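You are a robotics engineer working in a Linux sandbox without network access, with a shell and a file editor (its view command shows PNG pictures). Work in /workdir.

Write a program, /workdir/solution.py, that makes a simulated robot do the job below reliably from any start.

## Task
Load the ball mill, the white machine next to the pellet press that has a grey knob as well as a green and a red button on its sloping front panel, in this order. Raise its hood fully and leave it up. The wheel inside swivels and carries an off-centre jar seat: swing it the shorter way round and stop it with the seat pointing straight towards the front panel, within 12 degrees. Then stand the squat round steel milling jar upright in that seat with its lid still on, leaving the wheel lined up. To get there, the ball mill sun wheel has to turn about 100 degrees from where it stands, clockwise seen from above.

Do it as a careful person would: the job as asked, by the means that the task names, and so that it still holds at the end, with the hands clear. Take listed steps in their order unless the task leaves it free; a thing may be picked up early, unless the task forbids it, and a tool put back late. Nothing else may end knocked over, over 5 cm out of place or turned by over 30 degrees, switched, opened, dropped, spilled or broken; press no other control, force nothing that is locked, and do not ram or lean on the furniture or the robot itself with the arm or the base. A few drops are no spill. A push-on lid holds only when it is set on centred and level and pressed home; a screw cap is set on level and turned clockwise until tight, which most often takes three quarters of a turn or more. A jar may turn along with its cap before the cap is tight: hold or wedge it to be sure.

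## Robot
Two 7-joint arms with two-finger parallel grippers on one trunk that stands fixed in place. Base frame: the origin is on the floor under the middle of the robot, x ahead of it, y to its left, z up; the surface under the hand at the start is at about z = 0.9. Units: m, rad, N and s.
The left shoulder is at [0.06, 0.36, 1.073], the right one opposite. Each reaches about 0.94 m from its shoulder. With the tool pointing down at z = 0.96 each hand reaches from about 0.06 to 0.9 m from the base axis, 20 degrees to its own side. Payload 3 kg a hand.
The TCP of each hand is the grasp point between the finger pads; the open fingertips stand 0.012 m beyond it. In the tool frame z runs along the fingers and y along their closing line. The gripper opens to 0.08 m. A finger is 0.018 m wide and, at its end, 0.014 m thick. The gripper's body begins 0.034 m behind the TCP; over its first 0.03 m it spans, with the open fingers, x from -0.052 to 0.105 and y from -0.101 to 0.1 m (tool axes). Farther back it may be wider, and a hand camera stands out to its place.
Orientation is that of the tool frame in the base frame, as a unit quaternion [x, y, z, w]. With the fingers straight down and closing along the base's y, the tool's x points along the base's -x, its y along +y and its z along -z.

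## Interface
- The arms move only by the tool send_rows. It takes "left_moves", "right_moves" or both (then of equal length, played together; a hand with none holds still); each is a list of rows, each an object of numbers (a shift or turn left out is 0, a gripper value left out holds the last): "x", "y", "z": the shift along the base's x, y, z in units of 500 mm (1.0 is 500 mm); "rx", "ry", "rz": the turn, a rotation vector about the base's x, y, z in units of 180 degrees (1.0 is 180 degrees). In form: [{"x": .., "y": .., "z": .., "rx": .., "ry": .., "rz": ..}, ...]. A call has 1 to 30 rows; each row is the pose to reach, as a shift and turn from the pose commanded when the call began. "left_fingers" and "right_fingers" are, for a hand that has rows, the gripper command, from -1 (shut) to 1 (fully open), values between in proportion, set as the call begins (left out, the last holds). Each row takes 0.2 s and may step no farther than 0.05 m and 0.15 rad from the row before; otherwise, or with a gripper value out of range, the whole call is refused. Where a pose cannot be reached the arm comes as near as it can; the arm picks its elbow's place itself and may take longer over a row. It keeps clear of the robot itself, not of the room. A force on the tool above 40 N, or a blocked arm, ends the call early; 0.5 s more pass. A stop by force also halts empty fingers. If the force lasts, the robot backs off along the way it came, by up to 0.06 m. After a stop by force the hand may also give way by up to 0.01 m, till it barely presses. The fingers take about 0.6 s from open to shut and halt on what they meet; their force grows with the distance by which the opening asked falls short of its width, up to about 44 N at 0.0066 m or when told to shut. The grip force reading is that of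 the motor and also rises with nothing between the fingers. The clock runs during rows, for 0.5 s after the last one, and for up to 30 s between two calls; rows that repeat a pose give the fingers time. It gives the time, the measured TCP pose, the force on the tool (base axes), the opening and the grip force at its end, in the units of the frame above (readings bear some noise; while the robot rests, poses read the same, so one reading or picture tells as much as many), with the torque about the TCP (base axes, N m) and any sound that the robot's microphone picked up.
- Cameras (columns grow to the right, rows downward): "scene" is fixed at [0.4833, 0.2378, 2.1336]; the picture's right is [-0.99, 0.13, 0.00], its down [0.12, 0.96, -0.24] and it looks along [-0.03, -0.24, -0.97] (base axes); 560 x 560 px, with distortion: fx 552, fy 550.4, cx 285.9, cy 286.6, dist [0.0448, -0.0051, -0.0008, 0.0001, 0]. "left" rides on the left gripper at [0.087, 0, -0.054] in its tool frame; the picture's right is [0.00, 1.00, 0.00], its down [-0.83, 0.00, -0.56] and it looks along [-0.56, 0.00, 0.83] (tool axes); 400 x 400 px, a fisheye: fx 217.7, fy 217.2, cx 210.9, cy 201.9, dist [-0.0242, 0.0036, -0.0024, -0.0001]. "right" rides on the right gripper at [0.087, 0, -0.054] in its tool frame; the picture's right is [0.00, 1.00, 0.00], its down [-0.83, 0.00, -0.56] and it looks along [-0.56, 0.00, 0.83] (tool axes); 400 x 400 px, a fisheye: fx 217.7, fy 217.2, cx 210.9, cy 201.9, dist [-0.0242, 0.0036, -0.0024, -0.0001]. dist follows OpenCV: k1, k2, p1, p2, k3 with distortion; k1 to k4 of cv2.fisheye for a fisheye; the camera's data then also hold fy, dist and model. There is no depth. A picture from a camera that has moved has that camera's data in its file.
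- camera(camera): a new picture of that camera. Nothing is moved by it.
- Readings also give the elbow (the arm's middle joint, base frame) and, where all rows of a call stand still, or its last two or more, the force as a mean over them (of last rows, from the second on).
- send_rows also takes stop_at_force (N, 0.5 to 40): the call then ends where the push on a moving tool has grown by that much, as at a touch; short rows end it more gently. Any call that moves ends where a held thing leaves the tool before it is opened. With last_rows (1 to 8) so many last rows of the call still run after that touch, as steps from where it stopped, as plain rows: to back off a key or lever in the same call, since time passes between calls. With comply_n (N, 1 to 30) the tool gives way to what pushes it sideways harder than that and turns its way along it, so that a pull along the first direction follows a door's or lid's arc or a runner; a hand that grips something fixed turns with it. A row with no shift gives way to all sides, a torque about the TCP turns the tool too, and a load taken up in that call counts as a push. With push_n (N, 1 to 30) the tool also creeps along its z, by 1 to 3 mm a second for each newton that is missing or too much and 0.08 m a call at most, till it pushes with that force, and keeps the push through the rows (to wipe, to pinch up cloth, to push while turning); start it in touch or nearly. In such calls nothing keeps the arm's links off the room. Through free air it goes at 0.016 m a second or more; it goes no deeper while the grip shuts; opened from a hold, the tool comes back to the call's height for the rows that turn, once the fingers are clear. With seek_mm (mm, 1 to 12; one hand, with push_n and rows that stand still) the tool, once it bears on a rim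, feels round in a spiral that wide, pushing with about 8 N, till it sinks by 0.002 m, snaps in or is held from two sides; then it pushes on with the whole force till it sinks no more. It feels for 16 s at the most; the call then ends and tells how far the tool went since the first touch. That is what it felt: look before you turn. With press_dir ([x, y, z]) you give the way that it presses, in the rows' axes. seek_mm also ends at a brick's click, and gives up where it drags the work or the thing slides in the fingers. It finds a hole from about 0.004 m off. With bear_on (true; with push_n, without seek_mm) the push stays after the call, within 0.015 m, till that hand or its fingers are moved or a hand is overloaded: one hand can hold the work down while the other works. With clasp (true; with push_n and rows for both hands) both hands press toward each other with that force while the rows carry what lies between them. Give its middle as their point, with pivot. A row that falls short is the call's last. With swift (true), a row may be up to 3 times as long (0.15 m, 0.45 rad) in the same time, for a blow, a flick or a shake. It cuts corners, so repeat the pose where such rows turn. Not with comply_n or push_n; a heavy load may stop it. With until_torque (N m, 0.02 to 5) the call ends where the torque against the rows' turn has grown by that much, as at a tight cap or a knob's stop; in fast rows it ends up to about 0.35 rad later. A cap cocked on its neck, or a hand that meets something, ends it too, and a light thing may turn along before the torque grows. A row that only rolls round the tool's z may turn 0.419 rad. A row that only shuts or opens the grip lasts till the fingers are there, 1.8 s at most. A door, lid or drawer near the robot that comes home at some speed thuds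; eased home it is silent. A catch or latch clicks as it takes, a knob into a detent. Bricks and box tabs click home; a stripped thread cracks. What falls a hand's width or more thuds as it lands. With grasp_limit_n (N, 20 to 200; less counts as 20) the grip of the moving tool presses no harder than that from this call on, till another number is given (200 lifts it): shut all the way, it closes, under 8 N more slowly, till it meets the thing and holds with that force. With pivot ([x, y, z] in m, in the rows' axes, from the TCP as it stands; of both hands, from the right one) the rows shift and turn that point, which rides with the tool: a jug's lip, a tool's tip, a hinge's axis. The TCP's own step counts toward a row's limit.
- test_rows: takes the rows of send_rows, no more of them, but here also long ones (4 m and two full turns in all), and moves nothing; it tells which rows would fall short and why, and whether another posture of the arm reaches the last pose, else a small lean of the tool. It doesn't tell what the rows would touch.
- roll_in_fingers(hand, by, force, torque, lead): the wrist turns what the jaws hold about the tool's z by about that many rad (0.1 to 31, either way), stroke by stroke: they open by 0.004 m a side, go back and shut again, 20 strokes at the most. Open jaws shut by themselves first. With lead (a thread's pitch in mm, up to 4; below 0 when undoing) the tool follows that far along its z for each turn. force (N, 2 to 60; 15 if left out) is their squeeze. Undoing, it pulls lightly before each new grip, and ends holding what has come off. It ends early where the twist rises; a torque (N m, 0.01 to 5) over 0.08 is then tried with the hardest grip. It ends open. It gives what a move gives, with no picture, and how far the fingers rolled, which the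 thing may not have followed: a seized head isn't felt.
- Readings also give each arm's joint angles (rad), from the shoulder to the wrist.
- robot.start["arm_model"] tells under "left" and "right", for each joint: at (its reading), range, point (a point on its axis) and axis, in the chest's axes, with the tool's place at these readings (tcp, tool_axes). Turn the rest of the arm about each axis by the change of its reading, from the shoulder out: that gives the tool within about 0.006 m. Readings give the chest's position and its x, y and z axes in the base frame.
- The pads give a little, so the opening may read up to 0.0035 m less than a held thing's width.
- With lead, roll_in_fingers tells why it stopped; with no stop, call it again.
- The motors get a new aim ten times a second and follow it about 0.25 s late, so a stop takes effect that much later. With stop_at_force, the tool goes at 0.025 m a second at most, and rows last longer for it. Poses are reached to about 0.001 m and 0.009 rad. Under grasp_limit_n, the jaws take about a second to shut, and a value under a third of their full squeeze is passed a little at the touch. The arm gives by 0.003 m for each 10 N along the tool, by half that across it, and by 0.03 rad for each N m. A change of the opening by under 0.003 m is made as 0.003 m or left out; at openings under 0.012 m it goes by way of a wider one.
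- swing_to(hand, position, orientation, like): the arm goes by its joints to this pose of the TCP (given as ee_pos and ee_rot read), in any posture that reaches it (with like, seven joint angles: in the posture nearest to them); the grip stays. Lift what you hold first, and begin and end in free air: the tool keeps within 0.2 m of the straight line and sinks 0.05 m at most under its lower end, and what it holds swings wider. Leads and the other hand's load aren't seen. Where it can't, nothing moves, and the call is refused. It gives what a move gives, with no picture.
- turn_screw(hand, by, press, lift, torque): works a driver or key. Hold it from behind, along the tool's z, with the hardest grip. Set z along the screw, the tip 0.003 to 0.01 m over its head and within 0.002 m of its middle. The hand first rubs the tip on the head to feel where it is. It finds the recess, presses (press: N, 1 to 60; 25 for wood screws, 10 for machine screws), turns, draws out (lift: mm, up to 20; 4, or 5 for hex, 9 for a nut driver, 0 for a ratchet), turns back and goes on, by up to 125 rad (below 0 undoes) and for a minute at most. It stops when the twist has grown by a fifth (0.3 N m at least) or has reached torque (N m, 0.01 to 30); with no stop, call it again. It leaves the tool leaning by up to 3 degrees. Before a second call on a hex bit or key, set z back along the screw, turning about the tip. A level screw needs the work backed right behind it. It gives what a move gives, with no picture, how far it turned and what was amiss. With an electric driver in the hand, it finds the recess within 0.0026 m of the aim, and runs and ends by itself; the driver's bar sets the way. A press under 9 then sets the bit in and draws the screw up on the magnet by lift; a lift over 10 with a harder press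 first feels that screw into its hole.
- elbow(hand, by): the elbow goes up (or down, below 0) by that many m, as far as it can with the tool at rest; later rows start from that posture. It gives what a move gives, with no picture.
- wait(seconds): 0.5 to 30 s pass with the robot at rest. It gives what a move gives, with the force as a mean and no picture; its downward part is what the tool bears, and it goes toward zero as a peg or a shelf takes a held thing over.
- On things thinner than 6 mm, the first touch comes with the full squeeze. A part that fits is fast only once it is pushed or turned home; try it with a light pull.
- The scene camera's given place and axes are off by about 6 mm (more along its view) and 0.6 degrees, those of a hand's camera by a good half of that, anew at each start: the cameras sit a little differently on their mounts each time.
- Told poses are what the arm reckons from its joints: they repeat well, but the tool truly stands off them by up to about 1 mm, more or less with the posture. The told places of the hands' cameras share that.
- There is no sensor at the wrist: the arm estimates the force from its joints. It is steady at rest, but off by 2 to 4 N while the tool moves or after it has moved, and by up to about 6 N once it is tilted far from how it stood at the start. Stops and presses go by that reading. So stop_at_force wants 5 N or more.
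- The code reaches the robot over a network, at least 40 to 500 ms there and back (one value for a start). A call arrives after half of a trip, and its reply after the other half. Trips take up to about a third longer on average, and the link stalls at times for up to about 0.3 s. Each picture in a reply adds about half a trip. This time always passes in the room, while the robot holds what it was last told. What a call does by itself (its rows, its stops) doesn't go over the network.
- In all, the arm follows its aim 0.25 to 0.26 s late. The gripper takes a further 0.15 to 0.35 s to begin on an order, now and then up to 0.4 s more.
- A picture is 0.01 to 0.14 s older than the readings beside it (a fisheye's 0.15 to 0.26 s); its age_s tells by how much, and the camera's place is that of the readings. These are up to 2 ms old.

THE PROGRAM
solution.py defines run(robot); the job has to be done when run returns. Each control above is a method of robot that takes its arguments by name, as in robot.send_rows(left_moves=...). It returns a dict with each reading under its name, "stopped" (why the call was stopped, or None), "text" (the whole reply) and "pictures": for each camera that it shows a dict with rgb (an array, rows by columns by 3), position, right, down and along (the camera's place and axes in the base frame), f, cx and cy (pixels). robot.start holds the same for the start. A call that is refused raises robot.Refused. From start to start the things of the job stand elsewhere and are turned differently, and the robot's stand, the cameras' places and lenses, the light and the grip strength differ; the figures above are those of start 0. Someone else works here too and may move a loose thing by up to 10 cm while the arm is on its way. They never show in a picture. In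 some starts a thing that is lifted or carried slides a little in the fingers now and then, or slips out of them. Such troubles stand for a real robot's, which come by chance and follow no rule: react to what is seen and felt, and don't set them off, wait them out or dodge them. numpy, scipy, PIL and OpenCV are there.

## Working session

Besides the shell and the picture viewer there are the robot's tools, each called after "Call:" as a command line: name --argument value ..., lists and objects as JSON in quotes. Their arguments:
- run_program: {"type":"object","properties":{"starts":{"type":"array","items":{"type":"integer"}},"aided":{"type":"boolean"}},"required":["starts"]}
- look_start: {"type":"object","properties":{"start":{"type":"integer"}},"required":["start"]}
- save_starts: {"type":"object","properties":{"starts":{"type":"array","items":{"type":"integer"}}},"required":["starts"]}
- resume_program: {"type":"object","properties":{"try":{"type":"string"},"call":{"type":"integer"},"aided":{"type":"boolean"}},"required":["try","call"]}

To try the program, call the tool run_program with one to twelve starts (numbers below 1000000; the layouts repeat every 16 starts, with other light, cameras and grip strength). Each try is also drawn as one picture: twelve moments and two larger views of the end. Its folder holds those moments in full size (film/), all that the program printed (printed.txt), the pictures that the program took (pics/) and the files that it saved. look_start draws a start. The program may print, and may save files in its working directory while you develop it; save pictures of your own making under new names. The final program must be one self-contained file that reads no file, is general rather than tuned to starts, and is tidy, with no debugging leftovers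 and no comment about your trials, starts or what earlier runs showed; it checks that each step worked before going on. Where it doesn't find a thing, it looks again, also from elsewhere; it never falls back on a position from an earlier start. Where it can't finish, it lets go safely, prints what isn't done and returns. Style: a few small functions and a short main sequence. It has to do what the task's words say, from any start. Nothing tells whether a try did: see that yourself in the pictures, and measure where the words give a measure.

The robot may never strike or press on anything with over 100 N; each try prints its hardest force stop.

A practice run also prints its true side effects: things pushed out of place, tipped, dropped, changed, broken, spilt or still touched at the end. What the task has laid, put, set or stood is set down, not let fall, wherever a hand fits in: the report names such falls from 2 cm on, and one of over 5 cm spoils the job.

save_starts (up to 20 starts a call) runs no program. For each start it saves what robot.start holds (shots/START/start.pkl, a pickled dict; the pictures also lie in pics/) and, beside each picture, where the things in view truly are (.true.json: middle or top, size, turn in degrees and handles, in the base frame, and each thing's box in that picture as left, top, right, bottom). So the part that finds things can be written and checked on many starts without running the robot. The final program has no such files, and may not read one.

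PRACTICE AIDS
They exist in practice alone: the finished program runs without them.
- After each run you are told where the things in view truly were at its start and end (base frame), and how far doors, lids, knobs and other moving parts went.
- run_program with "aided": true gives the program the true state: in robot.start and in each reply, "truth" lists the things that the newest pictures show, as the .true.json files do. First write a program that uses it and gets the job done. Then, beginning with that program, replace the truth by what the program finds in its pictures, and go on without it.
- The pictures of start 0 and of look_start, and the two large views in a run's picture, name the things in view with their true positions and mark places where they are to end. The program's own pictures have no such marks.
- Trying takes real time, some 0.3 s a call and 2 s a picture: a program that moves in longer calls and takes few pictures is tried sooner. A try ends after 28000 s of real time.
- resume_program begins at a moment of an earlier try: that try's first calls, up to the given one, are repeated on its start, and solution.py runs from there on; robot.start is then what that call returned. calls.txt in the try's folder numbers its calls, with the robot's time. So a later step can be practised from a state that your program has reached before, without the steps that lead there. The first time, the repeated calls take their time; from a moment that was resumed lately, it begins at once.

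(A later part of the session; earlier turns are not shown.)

View /tmp/m1005.png

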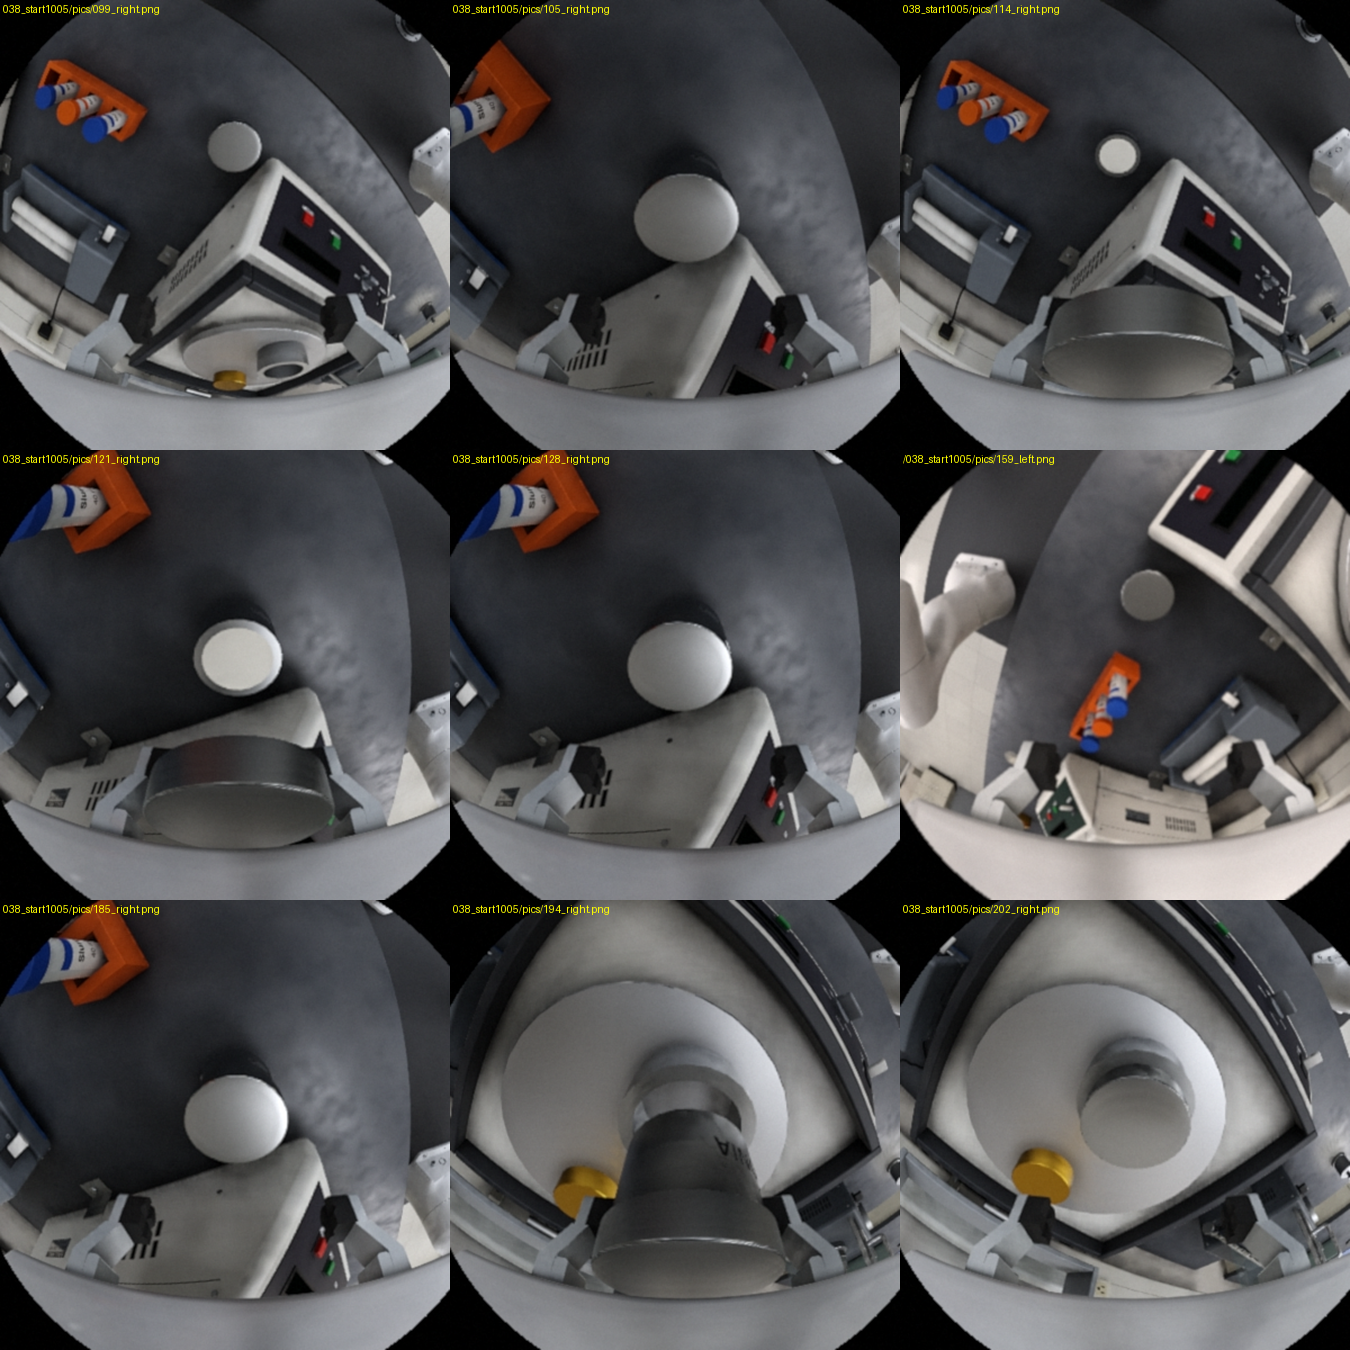

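View /tmp/m038.png

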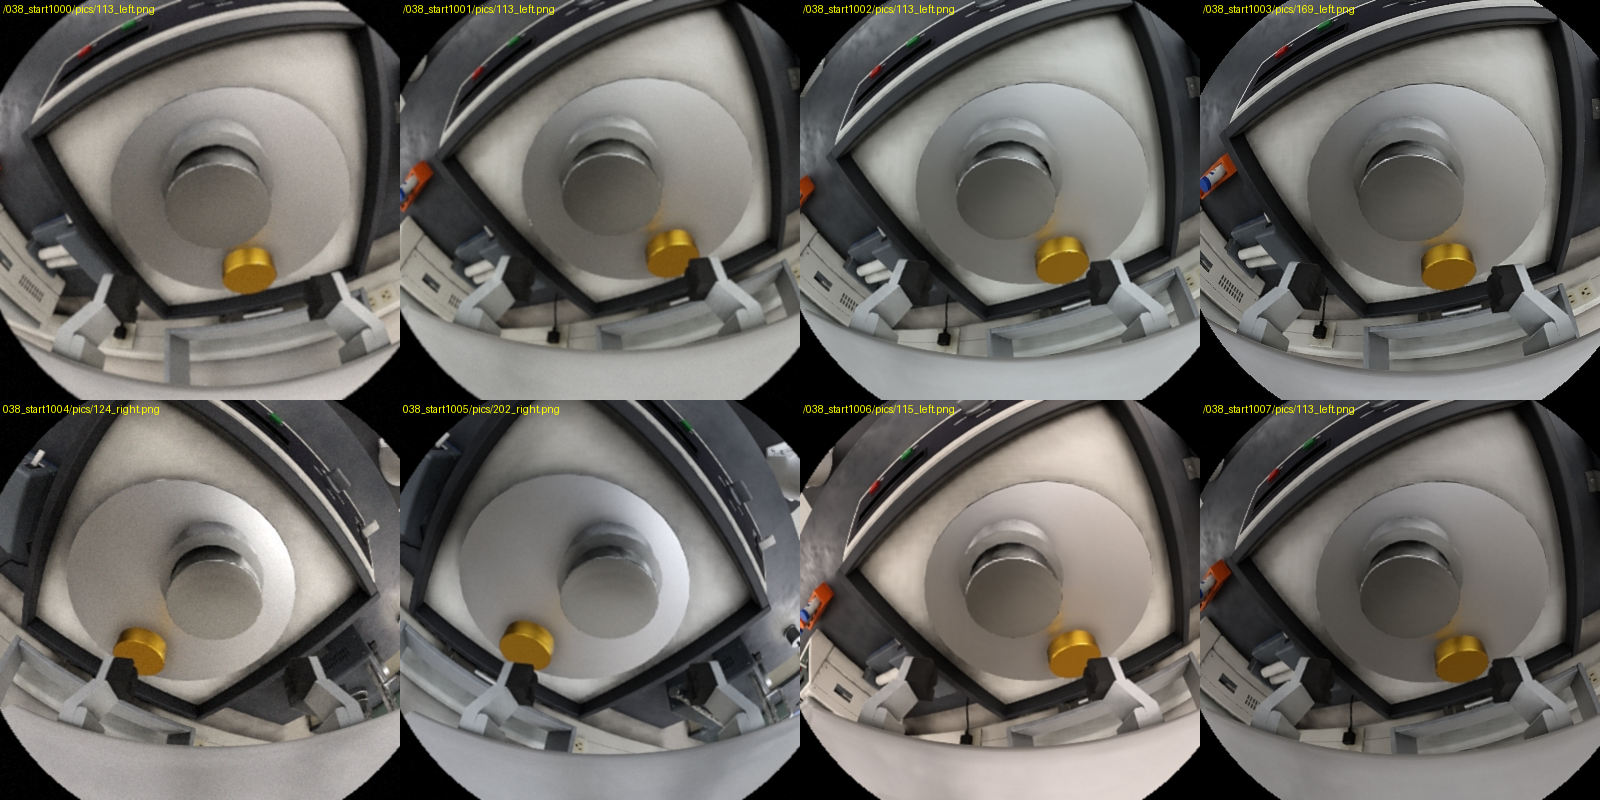

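Call:
run_program --starts '[1008,1009,1010,1011,1012,1013,1014,1015]'

```text
start 1008: the program ran to its end; ended at 203 s after 90 calls; force stops 0; side effects: none; picture: runs/039_start1008/film.png
truly, at the start (base frame, m): ball mill hood middle [0.614, 0.13, 1.164], turned to -0.0 degrees (shut 0.0, open 100.0); ball mill sun wheel middle [0.61, 0.132, 1.086], turned to 100.0 degrees (shut 0.0, open 360.0); milling jar middle [0.31, -0.203, 0.926], turned -90.0 degrees; ball mill jar seat top [0.622, 0.061, 1.09], turned 10.0 degrees; pellet press pump lever middle [0.561, 0.539, 1.185], turned to -0.0 degrees (shut 0.0, open 38.0); sealed slurry tube cap middle [0.38, -0.368, 1.012], turned -90.0 degrees; roller mixer front roller middle [0.682, -0.352, 0.97], turned to 0.0 degrees (shut 0.0, open 360.0); sealed slurry tube cap middle [0.38, -0.418, 1.012], turned -90.0 degrees; ball mill power switch middle [0.36, 0.28, 1.026], turned to -0.0 degrees (shut 0.0, open 36.0); roller mixer rear roller middle [0.718, -0.352, 0.97], turned to 0.0 degrees (shut 0.0, open 360.0); sealed slurry tube cap middle [0.38, -0.468, 1.012], turned -90.0 degrees; roller mixer motor switch middle [0.599, -0.215, 0.967], turned to -0.0 degrees (shut 0.0, open 36.0); bench centrifuge power switch middle [0.454, -0.62, 1.046], turned to -0.0 degrees (shut 0.0, open 36.0); roller mixer middle [0.699, -0.32, 0.955], turned -90.0 degrees; pellet press guard door middle [0.494, 0.703, 1.143], turned to 0.0 degrees (shut 0.0, open 110.0); ball mill speed knob middle [0.363, 0.19, 1.02], turned to 0.0 degrees (shut 0.0, open 180.0)
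truly, at the end (base frame, m): ball mill hood middle [0.912, 0.13, 1.296], turned to 100.0 degrees (shut 0.0, open 100.0); ball mill sun wheel middle [0.612, 0.13, 1.086], turned to -3.3 degrees (shut 0.0, open 360.0); milling jar middle [0.538, 0.135, 1.116], turned -55.0 degrees; ball mill jar seat top [0.54, 0.134, 1.09], turned -93.0 degrees; pellet press pump lever middle [0.561, 0.539, 1.185], turned to -0.0 degrees (shut 0.0, open 38.0); pellet press guard door middle [0.494, 0.703, 1.143], turned to 0.0 degrees (shut 0.0, open 110.0); bench centrifuge power switch middle [0.454, -0.62, 1.046], turned to -0.0 degrees (shut 0.0, open 36.0); sealed slurry tube cap middle [0.38, -0.468, 1.012], turned -90.0 degrees; sealed slurry tube cap middle [0.38, -0.418, 1.012], turned -90.0 degrees
truly, parts that move: ball mill hood turns from 0 (shut) to 100 (open) degrees: -0 at the start, -0 to 100 on the way, 100 at the end; ball mill sun wheel turns from 0 (shut) to 360 (open) degrees: 100 at the start, -3.3 to 100 on the way, -3.3 at the end; pellet press pump lever turns from 0 (shut) to 38 (open) degrees: -0 at the start, -0 to -0 on the way, -0 at the end; roller mixer front roller turns from 0 (shut) to 360 (open) degrees: 0 at the start, 0 to 0 on the way, 0 at the end; ball mill power switch turns from 0 (shut) to 36 (open) degrees: -0 at the start, -0 to -0 on the way, -0 at the end; roller mixer rear roller turns from 0 (shut) to 360 (open) degrees: 0 at the start, 0 to 0 on the way, 0 at the end; roller mixer motor switch turns from 0 (shut) to 36 (open) degrees: -0 at the start, -0 to -0 on the way, -0 at the end; bench centrifuge power switch turns from 0 (shut) to 36 (open) degrees: -0 at the start, -0 to -0 on the way, -0 at the end
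Done: the hood is up and the jar stands in the seat at the front.

start 1009: the program ran to its end; ended at 183 s after 90 calls; force stops 0; side effects: none; picture: runs/039_start1009/film.png
truly, at the start (base frame, m): ball mill hood middle [0.614, 0.13, 1.164], turned to -0.0 degrees (shut 0.0, open 100.0); ball mill sun wheel middle [0.61, 0.132, 1.086], turned to 100.0 degrees (shut 0.0, open 360.0); milling jar middle [0.249, -0.13, 0.926], turned -90.0 degrees; ball mill jar seat top [0.622, 0.061, 1.09], turned 10.0 degrees; pellet press pump lever middle [0.561, 0.539, 1.185], turned to -0.0 degrees (shut 0.0, open 38.0); roller mixer front roller middle [0.682, -0.352, 0.97], turned to 0.0 degrees (shut 0.0, open 360.0); ball mill power switch middle [0.36, 0.28, 1.026], turned to -0.0 degrees (shut 0.0, open 36.0); roller mixer rear roller middle [0.718, -0.352, 0.97], turned to 0.0 degrees (shut 0.0, open 360.0); roller mixer motor switch middle [0.599, -0.215, 0.967], turned to -0.0 degrees (shut 0.0, open 36.0); bench centrifuge power switch middle [0.454, -0.62, 1.046], turned to -0.0 degrees (shut 0.0, open 36.0); roller mixer middle [0.699, -0.32, 0.955], turned -90.0 degrees; pellet press guard door middle [0.494, 0.703, 1.143], turned to 0.0 degrees (shut 0.0, open 110.0); sealed slurry tube cap middle [0.319, -0.345, 1.012], turned -90.0 degrees; sealed slurry tube cap middle [0.319, -0.395, 1.012], turned -90.0 degrees; ball mill speed knob middle [0.363, 0.19, 1.02], turned to 0.0 degrees (shut 0.0, open 180.0); sealed slurry tube cap middle [0.319, -0.295, 1.012], turned -90.0 degrees
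truly, at the end (base frame, m): ball mill hood middle [0.912, 0.13, 1.296], turned to 100.0 degrees (shut 0.0, open 100.0); ball mill sun wheel middle [0.612, 0.13, 1.086], turned to 1.8 degrees (shut 0.0, open 360.0); milling jar middle [0.539, 0.127, 1.117], turned -28.0 degrees; ball mill jar seat top [0.54, 0.128, 1.09], turned -88.0 degrees; pellet press pump lever middle [0.561, 0.539, 1.185], turned to -0.0 degrees (shut 0.0, open 38.0); pellet press guard door middle [0.494, 0.703, 1.143], turned to 0.0 degrees (shut 0.0, open 110.0); bench centrifuge power switch middle [0.454, -0.62, 1.046], turned to -0.0 degrees (shut 0.0, open 36.0); sealed slurry tube cap middle [0.319, -0.395, 1.012], turned -90.0 degrees
truly, parts that move: ball mill hood turns from 0 (shut) to 100 (open) degrees: -0 at the start, -0 to 100 on the way, 100 at the end; ball mill sun wheel turns from 0 (shut) to 360 (open) degrees: 100 at the start, 1.8 to 100 on the way, 1.8 at the end; pellet press pump lever turns from 0 (shut) to 38 (open) degrees: -0 at the start, -0 to -0 on the way, -0 at the end; roller mixer front roller turns from 0 (shut) to 360 (open) degrees: 0 at the start, 0 to 0 on the way, 0 at the end; ball mill power switch turns from 0 (shut) to 36 (open) degrees: -0 at the start, -0 to -0 on the way, -0 at the end; roller mixer rear roller turns from 0 (shut) to 360 (open) degrees: 0 at the start, 0 to 0 on the way, 0 at the end; roller mixer motor switch turns from 0 (shut) to 36 (open) degrees: -0 at the start, -0 to -0 on the way, -0 at the end; bench centrifuge power switch turns from 0 (shut) to 36 (open) degrees: -0 at the start, -0 to -0 on the way, -0 at the end
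Done: the hood is up and the jar stands in the seat at the front.

start 1010: the program ran to its end; ended at 198 s after 91 calls; force stops 0; side effects: none; picture: runs/039_start1010/film.png
truly, at the start (base frame, m): ball mill hood middle [0.614, 0.13, 1.164], turned to -0.0 degrees (shut 0.0, open 100.0); ball mill sun wheel middle [0.61, 0.132, 1.086], turned to 100.0 degrees (shut 0.0, open 360.0); milling jar middle [0.31, -0.227, 0.926], turned -90.0 degrees; ball mill jar seat top [0.622, 0.061, 1.09], turned 10.0 degrees; pellet press pump lever middle [0.561, 0.539, 1.185], turned to -0.0 degrees (shut 0.0, open 38.0); roller mixer front roller middle [0.682, -0.352, 0.97], turned to 0.0 degrees (shut 0.0, open 360.0); sealed slurry tube cap middle [0.38, -0.392, 1.012], turned -90.0 degrees; ball mill power switch middle [0.36, 0.28, 1.026], turned to -0.0 degrees (shut 0.0, open 36.0); sealed slurry tube cap middle [0.38, -0.442, 1.012], turned -90.0 degrees; roller mixer rear roller middle [0.718, -0.352, 0.97], turned to 0.0 degrees (shut 0.0, open 360.0); roller mixer motor switch middle [0.599, -0.215, 0.967], turned to -0.0 degrees (shut 0.0, open 36.0); sealed slurry tube cap middle [0.38, -0.492, 1.012], turned -90.0 degrees; bench centrifuge power switch middle [0.454, -0.62, 1.046], turned to -0.0 degrees (shut 0.0, open 36.0); roller mixer middle [0.699, -0.32, 0.955], turned -90.0 degrees; pellet press guard door middle [0.494, 0.703, 1.143], turned to 0.0 degrees (shut 0.0, open 110.0); ball mill speed knob middle [0.363, 0.19, 1.02], turned to 0.0 degrees (shut 0.0, open 180.0)
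truly, at the end (base frame, m): ball mill hood middle [0.912, 0.13, 1.296], turned to 100.0 degrees (shut 0.0, open 100.0); ball mill sun wheel middle [0.612, 0.13, 1.086], turned to -0.8 degrees (shut 0.0, open 360.0); milling jar middle [0.541, 0.133, 1.117], turned -48.0 degrees; ball mill jar seat top [0.54, 0.131, 1.09], turned -91.0 degrees; pellet press pump lever middle [0.561, 0.539, 1.185], turned to -0.0 degrees (shut 0.0, open 38.0); pellet press guard door middle [0.494, 0.703, 1.143], turned to 0.0 degrees (shut 0.0, open 110.0); bench centrifuge power switch middle [0.454, -0.62, 1.046], turned to -0.0 degrees (shut 0.0, open 36.0); sealed slurry tube cap middle [0.38, -0.492, 1.012], turned -90.0 degrees; sealed slurry tube cap middle [0.38, -0.442, 1.012], turned -90.0 degrees; sealed slurry tube cap middle [0.38, -0.392, 1.012], turned -90.0 degrees
truly, parts that move: ball mill hood turns from 0 (shut) to 100 (open) degrees: -0 at the start, -0 to 100 on the way, 100 at the end; ball mill sun wheel turns from 0 (shut) to 360 (open) degrees: 100 at the start, -0.8 to 100 on the way, -0.8 at the end; pellet press pump lever turns from 0 (shut) to 38 (open) degrees: -0 at the start, -0 to -0 on the way, -0 at the end; roller mixer front roller turns from 0 (shut) to 360 (open) degrees: 0 at the start, 0 to 0 on the way, 0 at the end; ball mill power switch turns from 0 (shut) to 36 (open) degrees: -0 at the start, -0 to -0 on the way, -0 at the end; roller mixer rear roller turns from 0 (shut) to 360 (open) degrees: 0 at the start, 0 to 0 on the way, 0 at the end; roller mixer motor switch turns from 0 (shut) to 36 (open) degrees: -0 at the start, -0 to -0 on the way, -0 at the end; bench centrifuge power switch turns from 0 (shut) to 36 (open) degrees: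 -0 at the start, -0 to -0 on the way, -0 at the end
Done: the hood is up and the jar stands in the seat at the front.

start 1011: the program ran to its end; ended at 173 s after 88 calls; force stops 0; side effects: none; picture: runs/039_start1011/film.png
truly, at the start (base frame, m): ball mill hood middle [0.714, 0.23, 1.164], turned to -0.0 degrees (shut 0.0, open 100.0); ball mill sun wheel middle [0.71, 0.232, 1.086], turned to 100.0 degrees (shut 0.0, open 360.0); milling jar middle [0.41, -0.133, 0.926], turned -90.0 degrees; ball mill jar seat top [0.722, 0.161, 1.09], turned 10.0 degrees; ball mill power switch middle [0.46, 0.38, 1.026], turned to -0.0 degrees (shut 0.0, open 36.0); bench centrifuge power switch middle [0.554, -0.52, 1.046], turned to -0.0 degrees (shut 0.0, open 36.0); sealed slurry tube cap middle [0.48, -0.348, 1.012], turned -90.0 degrees; sealed slurry tube cap middle [0.48, -0.398, 1.012], turned -90.0 degrees; ball mill speed knob middle [0.463, 0.29, 1.02], turned to 0.0 degrees (shut 0.0, open 180.0); sealed slurry tube cap middle [0.48, -0.298, 1.012], turned -90.0 degrees; pellet press pump lever middle [0.661, 0.639, 1.185], turned to -0.0 degrees (shut 0.0, open 38.0); sealed slurry tube middle [0.48, -0.348, 0.955], turned -90.0 degrees; sealed slurry tube middle [0.48, -0.398, 0.955], turned -90.0 degrees; sealed slurry tube middle [0.48, -0.298, 0.955], turned -90.0 degrees; ball mill start button middle [0.455, 0.18, 0.998], slid to -0.0 (shut 0.0, open 0.003); bench centrifuge start button middle [0.549, -0.62, 1.016], slid to -0.0 (shut 0.0, open 0.003)
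truly, at the end (base frame, m): ball mill hood middle [1.012, 0.23, 1.296], turned to 100.0 degrees (shut 0.0, open 100.0); ball mill sun wheel middle [0.712, 0.23, 1.086], turned to 2.2 degrees (shut 0.0, open 360.0); milling jar middle [0.642, 0.228, 1.117], turned -47.0 degrees; ball mill jar seat top [0.64, 0.227, 1.09], turned -88.0 degrees; pellet press pump lever middle [0.661, 0.639, 1.185], turned to -0.0 degrees (shut 0.0, open 38.0); bench centrifuge power switch middle [0.554, -0.52, 1.046], turned to -0.0 degrees (shut 0.0, open 36.0)
truly, parts that move: ball mill hood turns from 0 (shut) to 100 (open) degrees: -0 at the start, -0 to 100 on the way, 100 at the end; ball mill sun wheel turns from 0 (shut) to 360 (open) degrees: 100 at the start, 2.2 to 100 on the way, 2.2 at the end; ball mill power switch turns from 0 (shut) to 36 (open) degrees: -0 at the start, -0 to -0 on the way, -0 at the end; bench centrifuge power switch turns from 0 (shut) to 36 (open) degrees: -0 at the start, -0 to -0 on the way, -0 at the end; ball mill speed knob turns from 0 (shut) to 180 (open) degrees: 0 at the start, 0 to 0 on the way, 0 at the end; pellet press pump lever turns from 0 (shut) to 38 (open) degrees: -0 at the start, -0 to -0 on the way, -0 at the end; ball mill start button slides from 0 (shut) to 3 (open) mm: -0 at the start, -0 to -0 on the way, -0 at the end; bench centrifuge start button slides from 0 (shut) to 3 (open) mm: -0 at the start, -0 to -0 on the way, -0 at the end
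Done: the hood is up and the jar stands in the seat at the front.

start 1012: the program ran to its end; ended at 185 s after 90 calls; force stops 0; side effects: none; picture: runs/039_start1012/film.png
truly, at the start (base frame, m): ball mill hood middle [0.614, 0.13, 1.164], turned to -0.0 degrees (shut 0.0, open 100.0); ball mill sun wheel middle [0.61, 0.132, 1.086], turned to 100.0 degrees (shut 0.0, open 360.0); milling jar middle [0.31, -0.198, 0.926], turned -90.0 degrees; ball mill jar seat top [0.622, 0.061, 1.09], turned 10.0 degrees; pellet press pump lever middle [0.561, 0.539, 1.185], turned to -0.0 degrees (shut 0.0, open 38.0); sealed slurry tube cap middle [0.38, -0.363, 1.012], turned -90.0 degrees; roller mixer front roller middle [0.682, -0.352, 0.97], turned to 0.0 degrees (shut 0.0, open 360.0); sealed slurry tube cap middle [0.38, -0.413, 1.012], turned -90.0 degrees; ball mill power switch middle [0.36, 0.28, 1.026], turned to -0.0 degrees (shut 0.0, open 36.0); roller mixer rear roller middle [0.718, -0.352, 0.97], turned to 0.0 degrees (shut 0.0, open 360.0); sealed slurry tube cap middle [0.38, -0.463, 1.012], turned -90.0 degrees; roller mixer motor switch middle [0.599, -0.215, 0.967], turned to -0.0 degrees (shut 0.0, open 36.0); bench centrifuge power switch middle [0.454, -0.62, 1.046], turned to -0.0 degrees (shut 0.0, open 36.0); roller mixer middle [0.699, -0.32, 0.955], turned -90.0 degrees; pellet press guard door middle [0.494, 0.703, 1.143], turned to 0.0 degrees (shut 0.0, open 110.0); ball mill speed knob middle [0.363, 0.19, 1.02], turned to 0.0 degrees (shut 0.0, open 180.0)
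truly, at the end (base frame, m): ball mill hood middle [0.912, 0.13, 1.296], turned to 100.0 degrees (shut 0.0, open 100.0); ball mill sun wheel middle [0.612, 0.13, 1.086], turned to 0.2 degrees (shut 0.0, open 360.0); milling jar middle [0.539, 0.128, 1.116], turned -51.0 degrees; ball mill jar seat top [0.54, 0.13, 1.09], turned -90.0 degrees; pellet press pump lever middle [0.561, 0.539, 1.185], turned to -0.0 degrees (shut 0.0, open 38.0); pellet press guard door middle [0.494, 0.703, 1.143], turned to 0.0 degrees (shut 0.0, open 110.0); bench centrifuge power switch middle [0.454, -0.62, 1.046], turned to -0.0 degrees (shut 0.0, open 36.0); sealed slurry tube cap middle [0.38, -0.463, 1.012], turned -90.0 degrees; sealed slurry tube cap middle [0.38, -0.413, 1.012], turned -90.0 degrees
truly, parts that move: ball mill hood turns from 0 (shut) to 100 (open) degrees: -0 at the start, -0 to 100 on the way, 100 at the end; ball mill sun wheel turns from 0 (shut) to 360 (open) degrees: 100 at the start, 0.2 to 100 on the way, 0.2 at the end; pellet press pump lever turns from 0 (shut) to 38 (open) degrees: -0 at the start, -0 to -0 on the way, -0 at the end; roller mixer front roller turns from 0 (shut) to 360 (open) degrees: 0 at the start, 0 to 0 on the way, 0 at the end; ball mill power switch turns from 0 (shut) to 36 (open) degrees: -0 at the start, -0 to -0 on the way, -0 at the end; roller mixer rear roller turns from 0 (shut) to 360 (open) degrees: 0 at the start, 0 to 0 on the way, 0 at the end; roller mixer motor switch turns from 0 (shut) to 36 (open) degrees: -0 at the start, -0 to -0 on the way, -0 at the end; bench centrifuge power switch turns from 0 (shut) to 36 (open) degrees: -0 at the start, -0 to -0 on the way, -0 at the end
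Done: the hood is up and the jar stands in the seat at the front.

start 1013: the program ran to its end; ended at 188 s after 91 calls; force stops 0; side effects: none; picture: runs/039_start1013/film.png
truly, at the start (base frame, m): ball mill hood middle [0.664, 0.08, 1.164], turned to -0.0 degrees (shut 0.0, open 100.0); ball mill sun wheel middle [0.66, 0.082, 1.086], turned to 100.0 degrees (shut 0.0, open 360.0); milling jar middle [0.307, -0.18, 0.926], turned -90.0 degrees; ball mill jar seat top [0.672, 0.011, 1.09], turned 10.0 degrees; pellet press pump lever middle [0.611, 0.489, 1.185], turned to -0.0 degrees (shut 0.0, open 38.0); pellet press guard door middle [0.544, 0.653, 1.143], turned to 0.0 degrees (shut 0.0, open 110.0); ball mill power switch middle [0.41, 0.23, 1.026], turned to -0.0 degrees (shut 0.0, open 36.0); sealed slurry tube cap middle [0.377, -0.345, 1.012], turned -90.0 degrees; sealed slurry tube cap middle [0.377, -0.395, 1.012], turned -90.0 degrees; roller mixer motor switch middle [0.649, -0.265, 0.967], turned to -0.0 degrees (shut 0.0, open 36.0); sealed slurry tube cap middle [0.377, -0.445, 1.012], turned -90.0 degrees; roller mixer front roller middle [0.732, -0.402, 0.97], turned to 0.0 degrees (shut 0.0, open 360.0); roller mixer rear roller middle [0.768, -0.402, 0.97], turned to 0.0 degrees (shut 0.0, open 360.0); ball mill speed knob middle [0.413, 0.14, 1.02], turned to 0.0 degrees (shut 0.0, open 180.0); roller mixer middle [0.749, -0.37, 0.955], turned -90.0 degrees; pellet press ram middle [0.65, 0.66, 1.05], slid to -0.0 (shut 0.0, open 0.025)
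truly, at the end (base frame, m): ball mill hood middle [0.962, 0.08, 1.296], turned to 100.0 degrees (shut 0.0, open 100.0); ball mill sun wheel middle [0.662, 0.08, 1.086], turned to 0.7 degrees (shut 0.0, open 360.0); milling jar middle [0.591, 0.079, 1.117], turned -27.0 degrees; ball mill jar seat top [0.59, 0.079, 1.09], turned -89.0 degrees; pellet press guard door middle [0.544, 0.653, 1.143], turned to 0.0 degrees (shut 0.0, open 110.0); pellet press pump lever middle [0.611, 0.489, 1.185], turned to -0.0 degrees (shut 0.0, open 38.0); sealed slurry tube cap middle [0.377, -0.445, 1.012], turned -90.0 degrees; sealed slurry tube cap middle [0.377, -0.395, 1.012], turned -90.0 degrees; bench centrifuge power switch middle [0.504, -0.67, 1.046], turned to -0.0 degrees (shut 0.0, open 36.0)
truly, parts that move: ball mill hood turns from 0 (shut) to 100 (open) degrees: -0 at the start, -0 to 100 on the way, 100 at the end; ball mill sun wheel turns from 0 (shut) to 360 (open) degrees: 100 at the start, 0.7 to 100 on the way, 0.7 at the end; pellet press pump lever turns from 0 (shut) to 38 (open) degrees: -0 at the start, -0 to -0 on the way, -0 at the end; pellet press guard door turns from 0 (shut) to 110 (open) degrees: 0 at the start, 0 to 0 on the way, 0 at the end; ball mill power switch turns from 0 (shut) to 36 (open) degrees: -0 at the start, -0 to -0 on the way, -0 at the end; roller mixer motor switch turns from 0 (shut) to 36 (open) degrees: -0 at the start, -0 to -0 on the way, -0 at the end; roller mixer front roller turns from 0 (shut) to 360 (open) degrees: 0 at the start, 0 to 0 on the way, 0 at the end; roller mixer rear roller turns from 0 (shut) to 360 (open) degrees: 0 at the start, 0 to 0 on the way, 0 at the end
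Done: the hood is up and the jar stands in the seat at the front.

start 1014: the program ran to its end; ended at 269 s after 142 calls; force stops 0; side effects: none; picture: runs/039_start1014/film.png
truly, at the start (base frame, m): ball mill hood middle [0.714, 0.08, 1.164], turned to -0.0 degrees (shut 0.0, open 100.0); ball mill sun wheel middle [0.71, 0.082, 1.086], turned to 100.0 degrees (shut 0.0, open 360.0); milling jar middle [0.499, -0.18, 0.926], turned -90.0 degrees; ball mill jar seat top [0.722, 0.011, 1.09], turned 10.0 degrees; pellet press pump lever middle [0.661, 0.489, 1.185], turned to -0.0 degrees (shut 0.0, open 38.0); sealed slurry tube cap middle [0.569, -0.345, 1.012], turned -90.0 degrees; sealed slurry tube cap middle [0.569, -0.395, 1.012], turned -90.0 degrees; sealed slurry tube cap middle [0.569, -0.445, 1.012], turned -90.0 degrees; ball mill power switch middle [0.46, 0.23, 1.026], turned to -0.0 degrees (shut 0.0, open 36.0); pellet press guard door middle [0.594, 0.653, 1.143], turned to 0.0 degrees (shut 0.0, open 110.0); sealed slurry tube middle [0.569, -0.345, 0.955], turned -90.0 degrees; sealed slurry tube middle [0.569, -0.395, 0.955], turned -90.0 degrees; sealed slurry tube middle [0.569, -0.445, 0.955], turned -90.0 degrees; roller mixer motor switch middle [0.699, -0.265, 0.967], turned to -0.0 degrees (shut 0.0, open 36.0); ball mill speed knob middle [0.463, 0.14, 1.02], turned to 0.0 degrees (shut 0.0, open 180.0); tube rack middle [0.569, -0.42, 0.925], turned -90.0 degrees
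truly, at the end (base frame, m): ball mill hood middle [1.012, 0.08, 1.296], turned to 100.0 degrees (shut 0.0, open 100.0); ball mill sun wheel middle [0.712, 0.08, 1.086], turned to 3.0 degrees (shut 0.0, open 360.0); milling jar middle [0.642, 0.076, 1.117], turned -101.0 degrees; ball mill jar seat top [0.64, 0.076, 1.09], turned -87.0 degrees; pellet press guard door middle [0.594, 0.653, 1.143], turned to 0.0 degrees (shut 0.0, open 110.0); pellet press pump lever middle [0.661, 0.489, 1.185], turned to -0.0 degrees (shut 0.0, open 38.0)
truly, parts that move: ball mill hood turns from 0 (shut) to 100 (open) degrees: -0 at the start, -0 to 100 on the way, 100 at the end; ball mill sun wheel turns from 0 (shut) to 360 (open) degrees: 100 at the start, 3 to 100 on the way, 3 at the end; pellet press pump lever turns from 0 (shut) to 38 (open) degrees: -0 at the start, -0 to -0 on the way, -0 at the end; ball mill power switch turns from 0 (shut) to 36 (open) degrees: -0 at the start, -0 to -0 on the way, -0 at the end; pellet press guard door turns from 0 (shut) to 110 (open) degrees: 0 at the start, 0 to 0 on the way, 0 at the end; roller mixer motor switch turns from 0 (shut) to 36 (open) degrees: -0 at the start, -0 to -0 on the way, -0 at the end; ball mill speed knob turns from 0 (shut) to 180 (open) degrees: 0 at the start, 0 to 0 on the way, 0 at the end; roller mixer front roller turns from 0 (shut) to 360 (open) degrees: 0 at the start, 0 to 0 on the way, 0 at the end
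Done: the hood is up and the jar stands in the seat at the front.

start 1015: the program ran to its end; ended at 179 s after 91 calls; force stops 0; side effects: none; picture: runs/039_start1015/film.png
truly, at the start (base frame, m): ball mill hood middle [0.614, 0.13, 1.164], turned to -0.0 degrees (shut 0.0, open 100.0); ball mill sun wheel middle [0.61, 0.132, 1.086], turned to 100.0 degrees (shut 0.0, open 360.0); milling jar middle [0.31, -0.301, 0.926], turned -90.0 degrees; ball mill jar seat top [0.622, 0.061, 1.09], turned 10.0 degrees; pellet press pump lever middle [0.561, 0.539, 1.185], turned to -0.0 degrees (shut 0.0, open 38.0); roller mixer front roller middle [0.682, -0.352, 0.97], turned to 0.0 degrees (shut 0.0, open 360.0); ball mill power switch middle [0.36, 0.28, 1.026], turned to -0.0 degrees (shut 0.0, open 36.0); roller mixer rear roller middle [0.718, -0.352, 0.97], turned to 0.0 degrees (shut 0.0, open 360.0); sealed slurry tube cap middle [0.38, -0.466, 1.012], turned -90.0 degrees; roller mixer motor switch middle [0.599, -0.215, 0.967], turned to -0.0 degrees (shut 0.0, open 36.0); sealed slurry tube cap middle [0.38, -0.516, 1.012], turned -90.0 degrees; bench centrifuge power switch middle [0.454, -0.62, 1.046], turned to -0.0 degrees (shut 0.0, open 36.0); roller mixer middle [0.699, -0.32, 0.955], turned -90.0 degrees; pellet press guard door middle [0.494, 0.703, 1.143], turned to 0.0 degrees (shut 0.0, open 110.0); ball mill speed knob middle [0.363, 0.19, 1.02], turned to 0.0 degrees (shut 0.0, open 180.0); sealed slurry tube cap middle [0.38, -0.566, 1.012], turned -90.0 degrees
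truly, at the end (base frame, m): ball mill hood middle [0.912, 0.13, 1.296], turned to 100.0 degrees (shut 0.0, open 100.0); ball mill sun wheel middle [0.612, 0.13, 1.086], turned to -0.3 degrees (shut 0.0, open 360.0); milling jar middle [0.541, 0.13, 1.117], turned -45.0 degrees; ball mill jar seat top [0.54, 0.13, 1.09], turned -90.0 degrees; pellet press pump lever middle [0.561, 0.539, 1.185], turned to -0.0 degrees (shut 0.0, open 38.0); bench centrifuge power switch middle [0.454, -0.62, 1.046], turned to -0.0 degrees (shut 0.0, open 36.0); sealed slurry tube cap middle [0.38, -0.516, 1.012], turned -90.0 degrees; sealed slurry tube cap middle [0.38, -0.566, 1.012], turned -90.0 degrees; sealed slurry tube cap middle [0.38, -0.466, 1.012], turned -90.0 degrees
truly, parts that move: ball mill hood turns from 0 (shut) to 100 (open) degrees: -0 at the start, -0 to 100 on the way, 100 at the end; ball mill sun wheel turns from 0 (shut) to 360 (open) degrees: 100 at the start, -0.4 to 100 on the way, -0.3 at the end; pellet press pump lever turns from 0 (shut) to 38 (open) degrees: -0 at the start, -0 to -0 on the way, -0 at the end; roller mixer front roller turns from 0 (shut) to 360 (open) degrees: 0 at the start, 0 to 0 on the way, 0 at the end; ball mill power switch turns from 0 (shut) to 36 (open) degrees: -0 at the start, -0 to -0 on the way, -0 at the end; roller mixer rear roller turns from 0 (shut) to 360 (open) degrees: 0 at the start, 0 to 0 on the way, 0 at the end; roller mixer motor switch turns from 0 (shut) to 36 (open) degrees: -0 at the start, -0 to -0 on the way, -0 at the end; bench centrifuge power switch turns from 0 (shut) to 36 (open) degrees: -0 at the start, -0 to -0 on the way, -0 at the end
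Done: the hood is up and the jar stands in the seat at the front.
```

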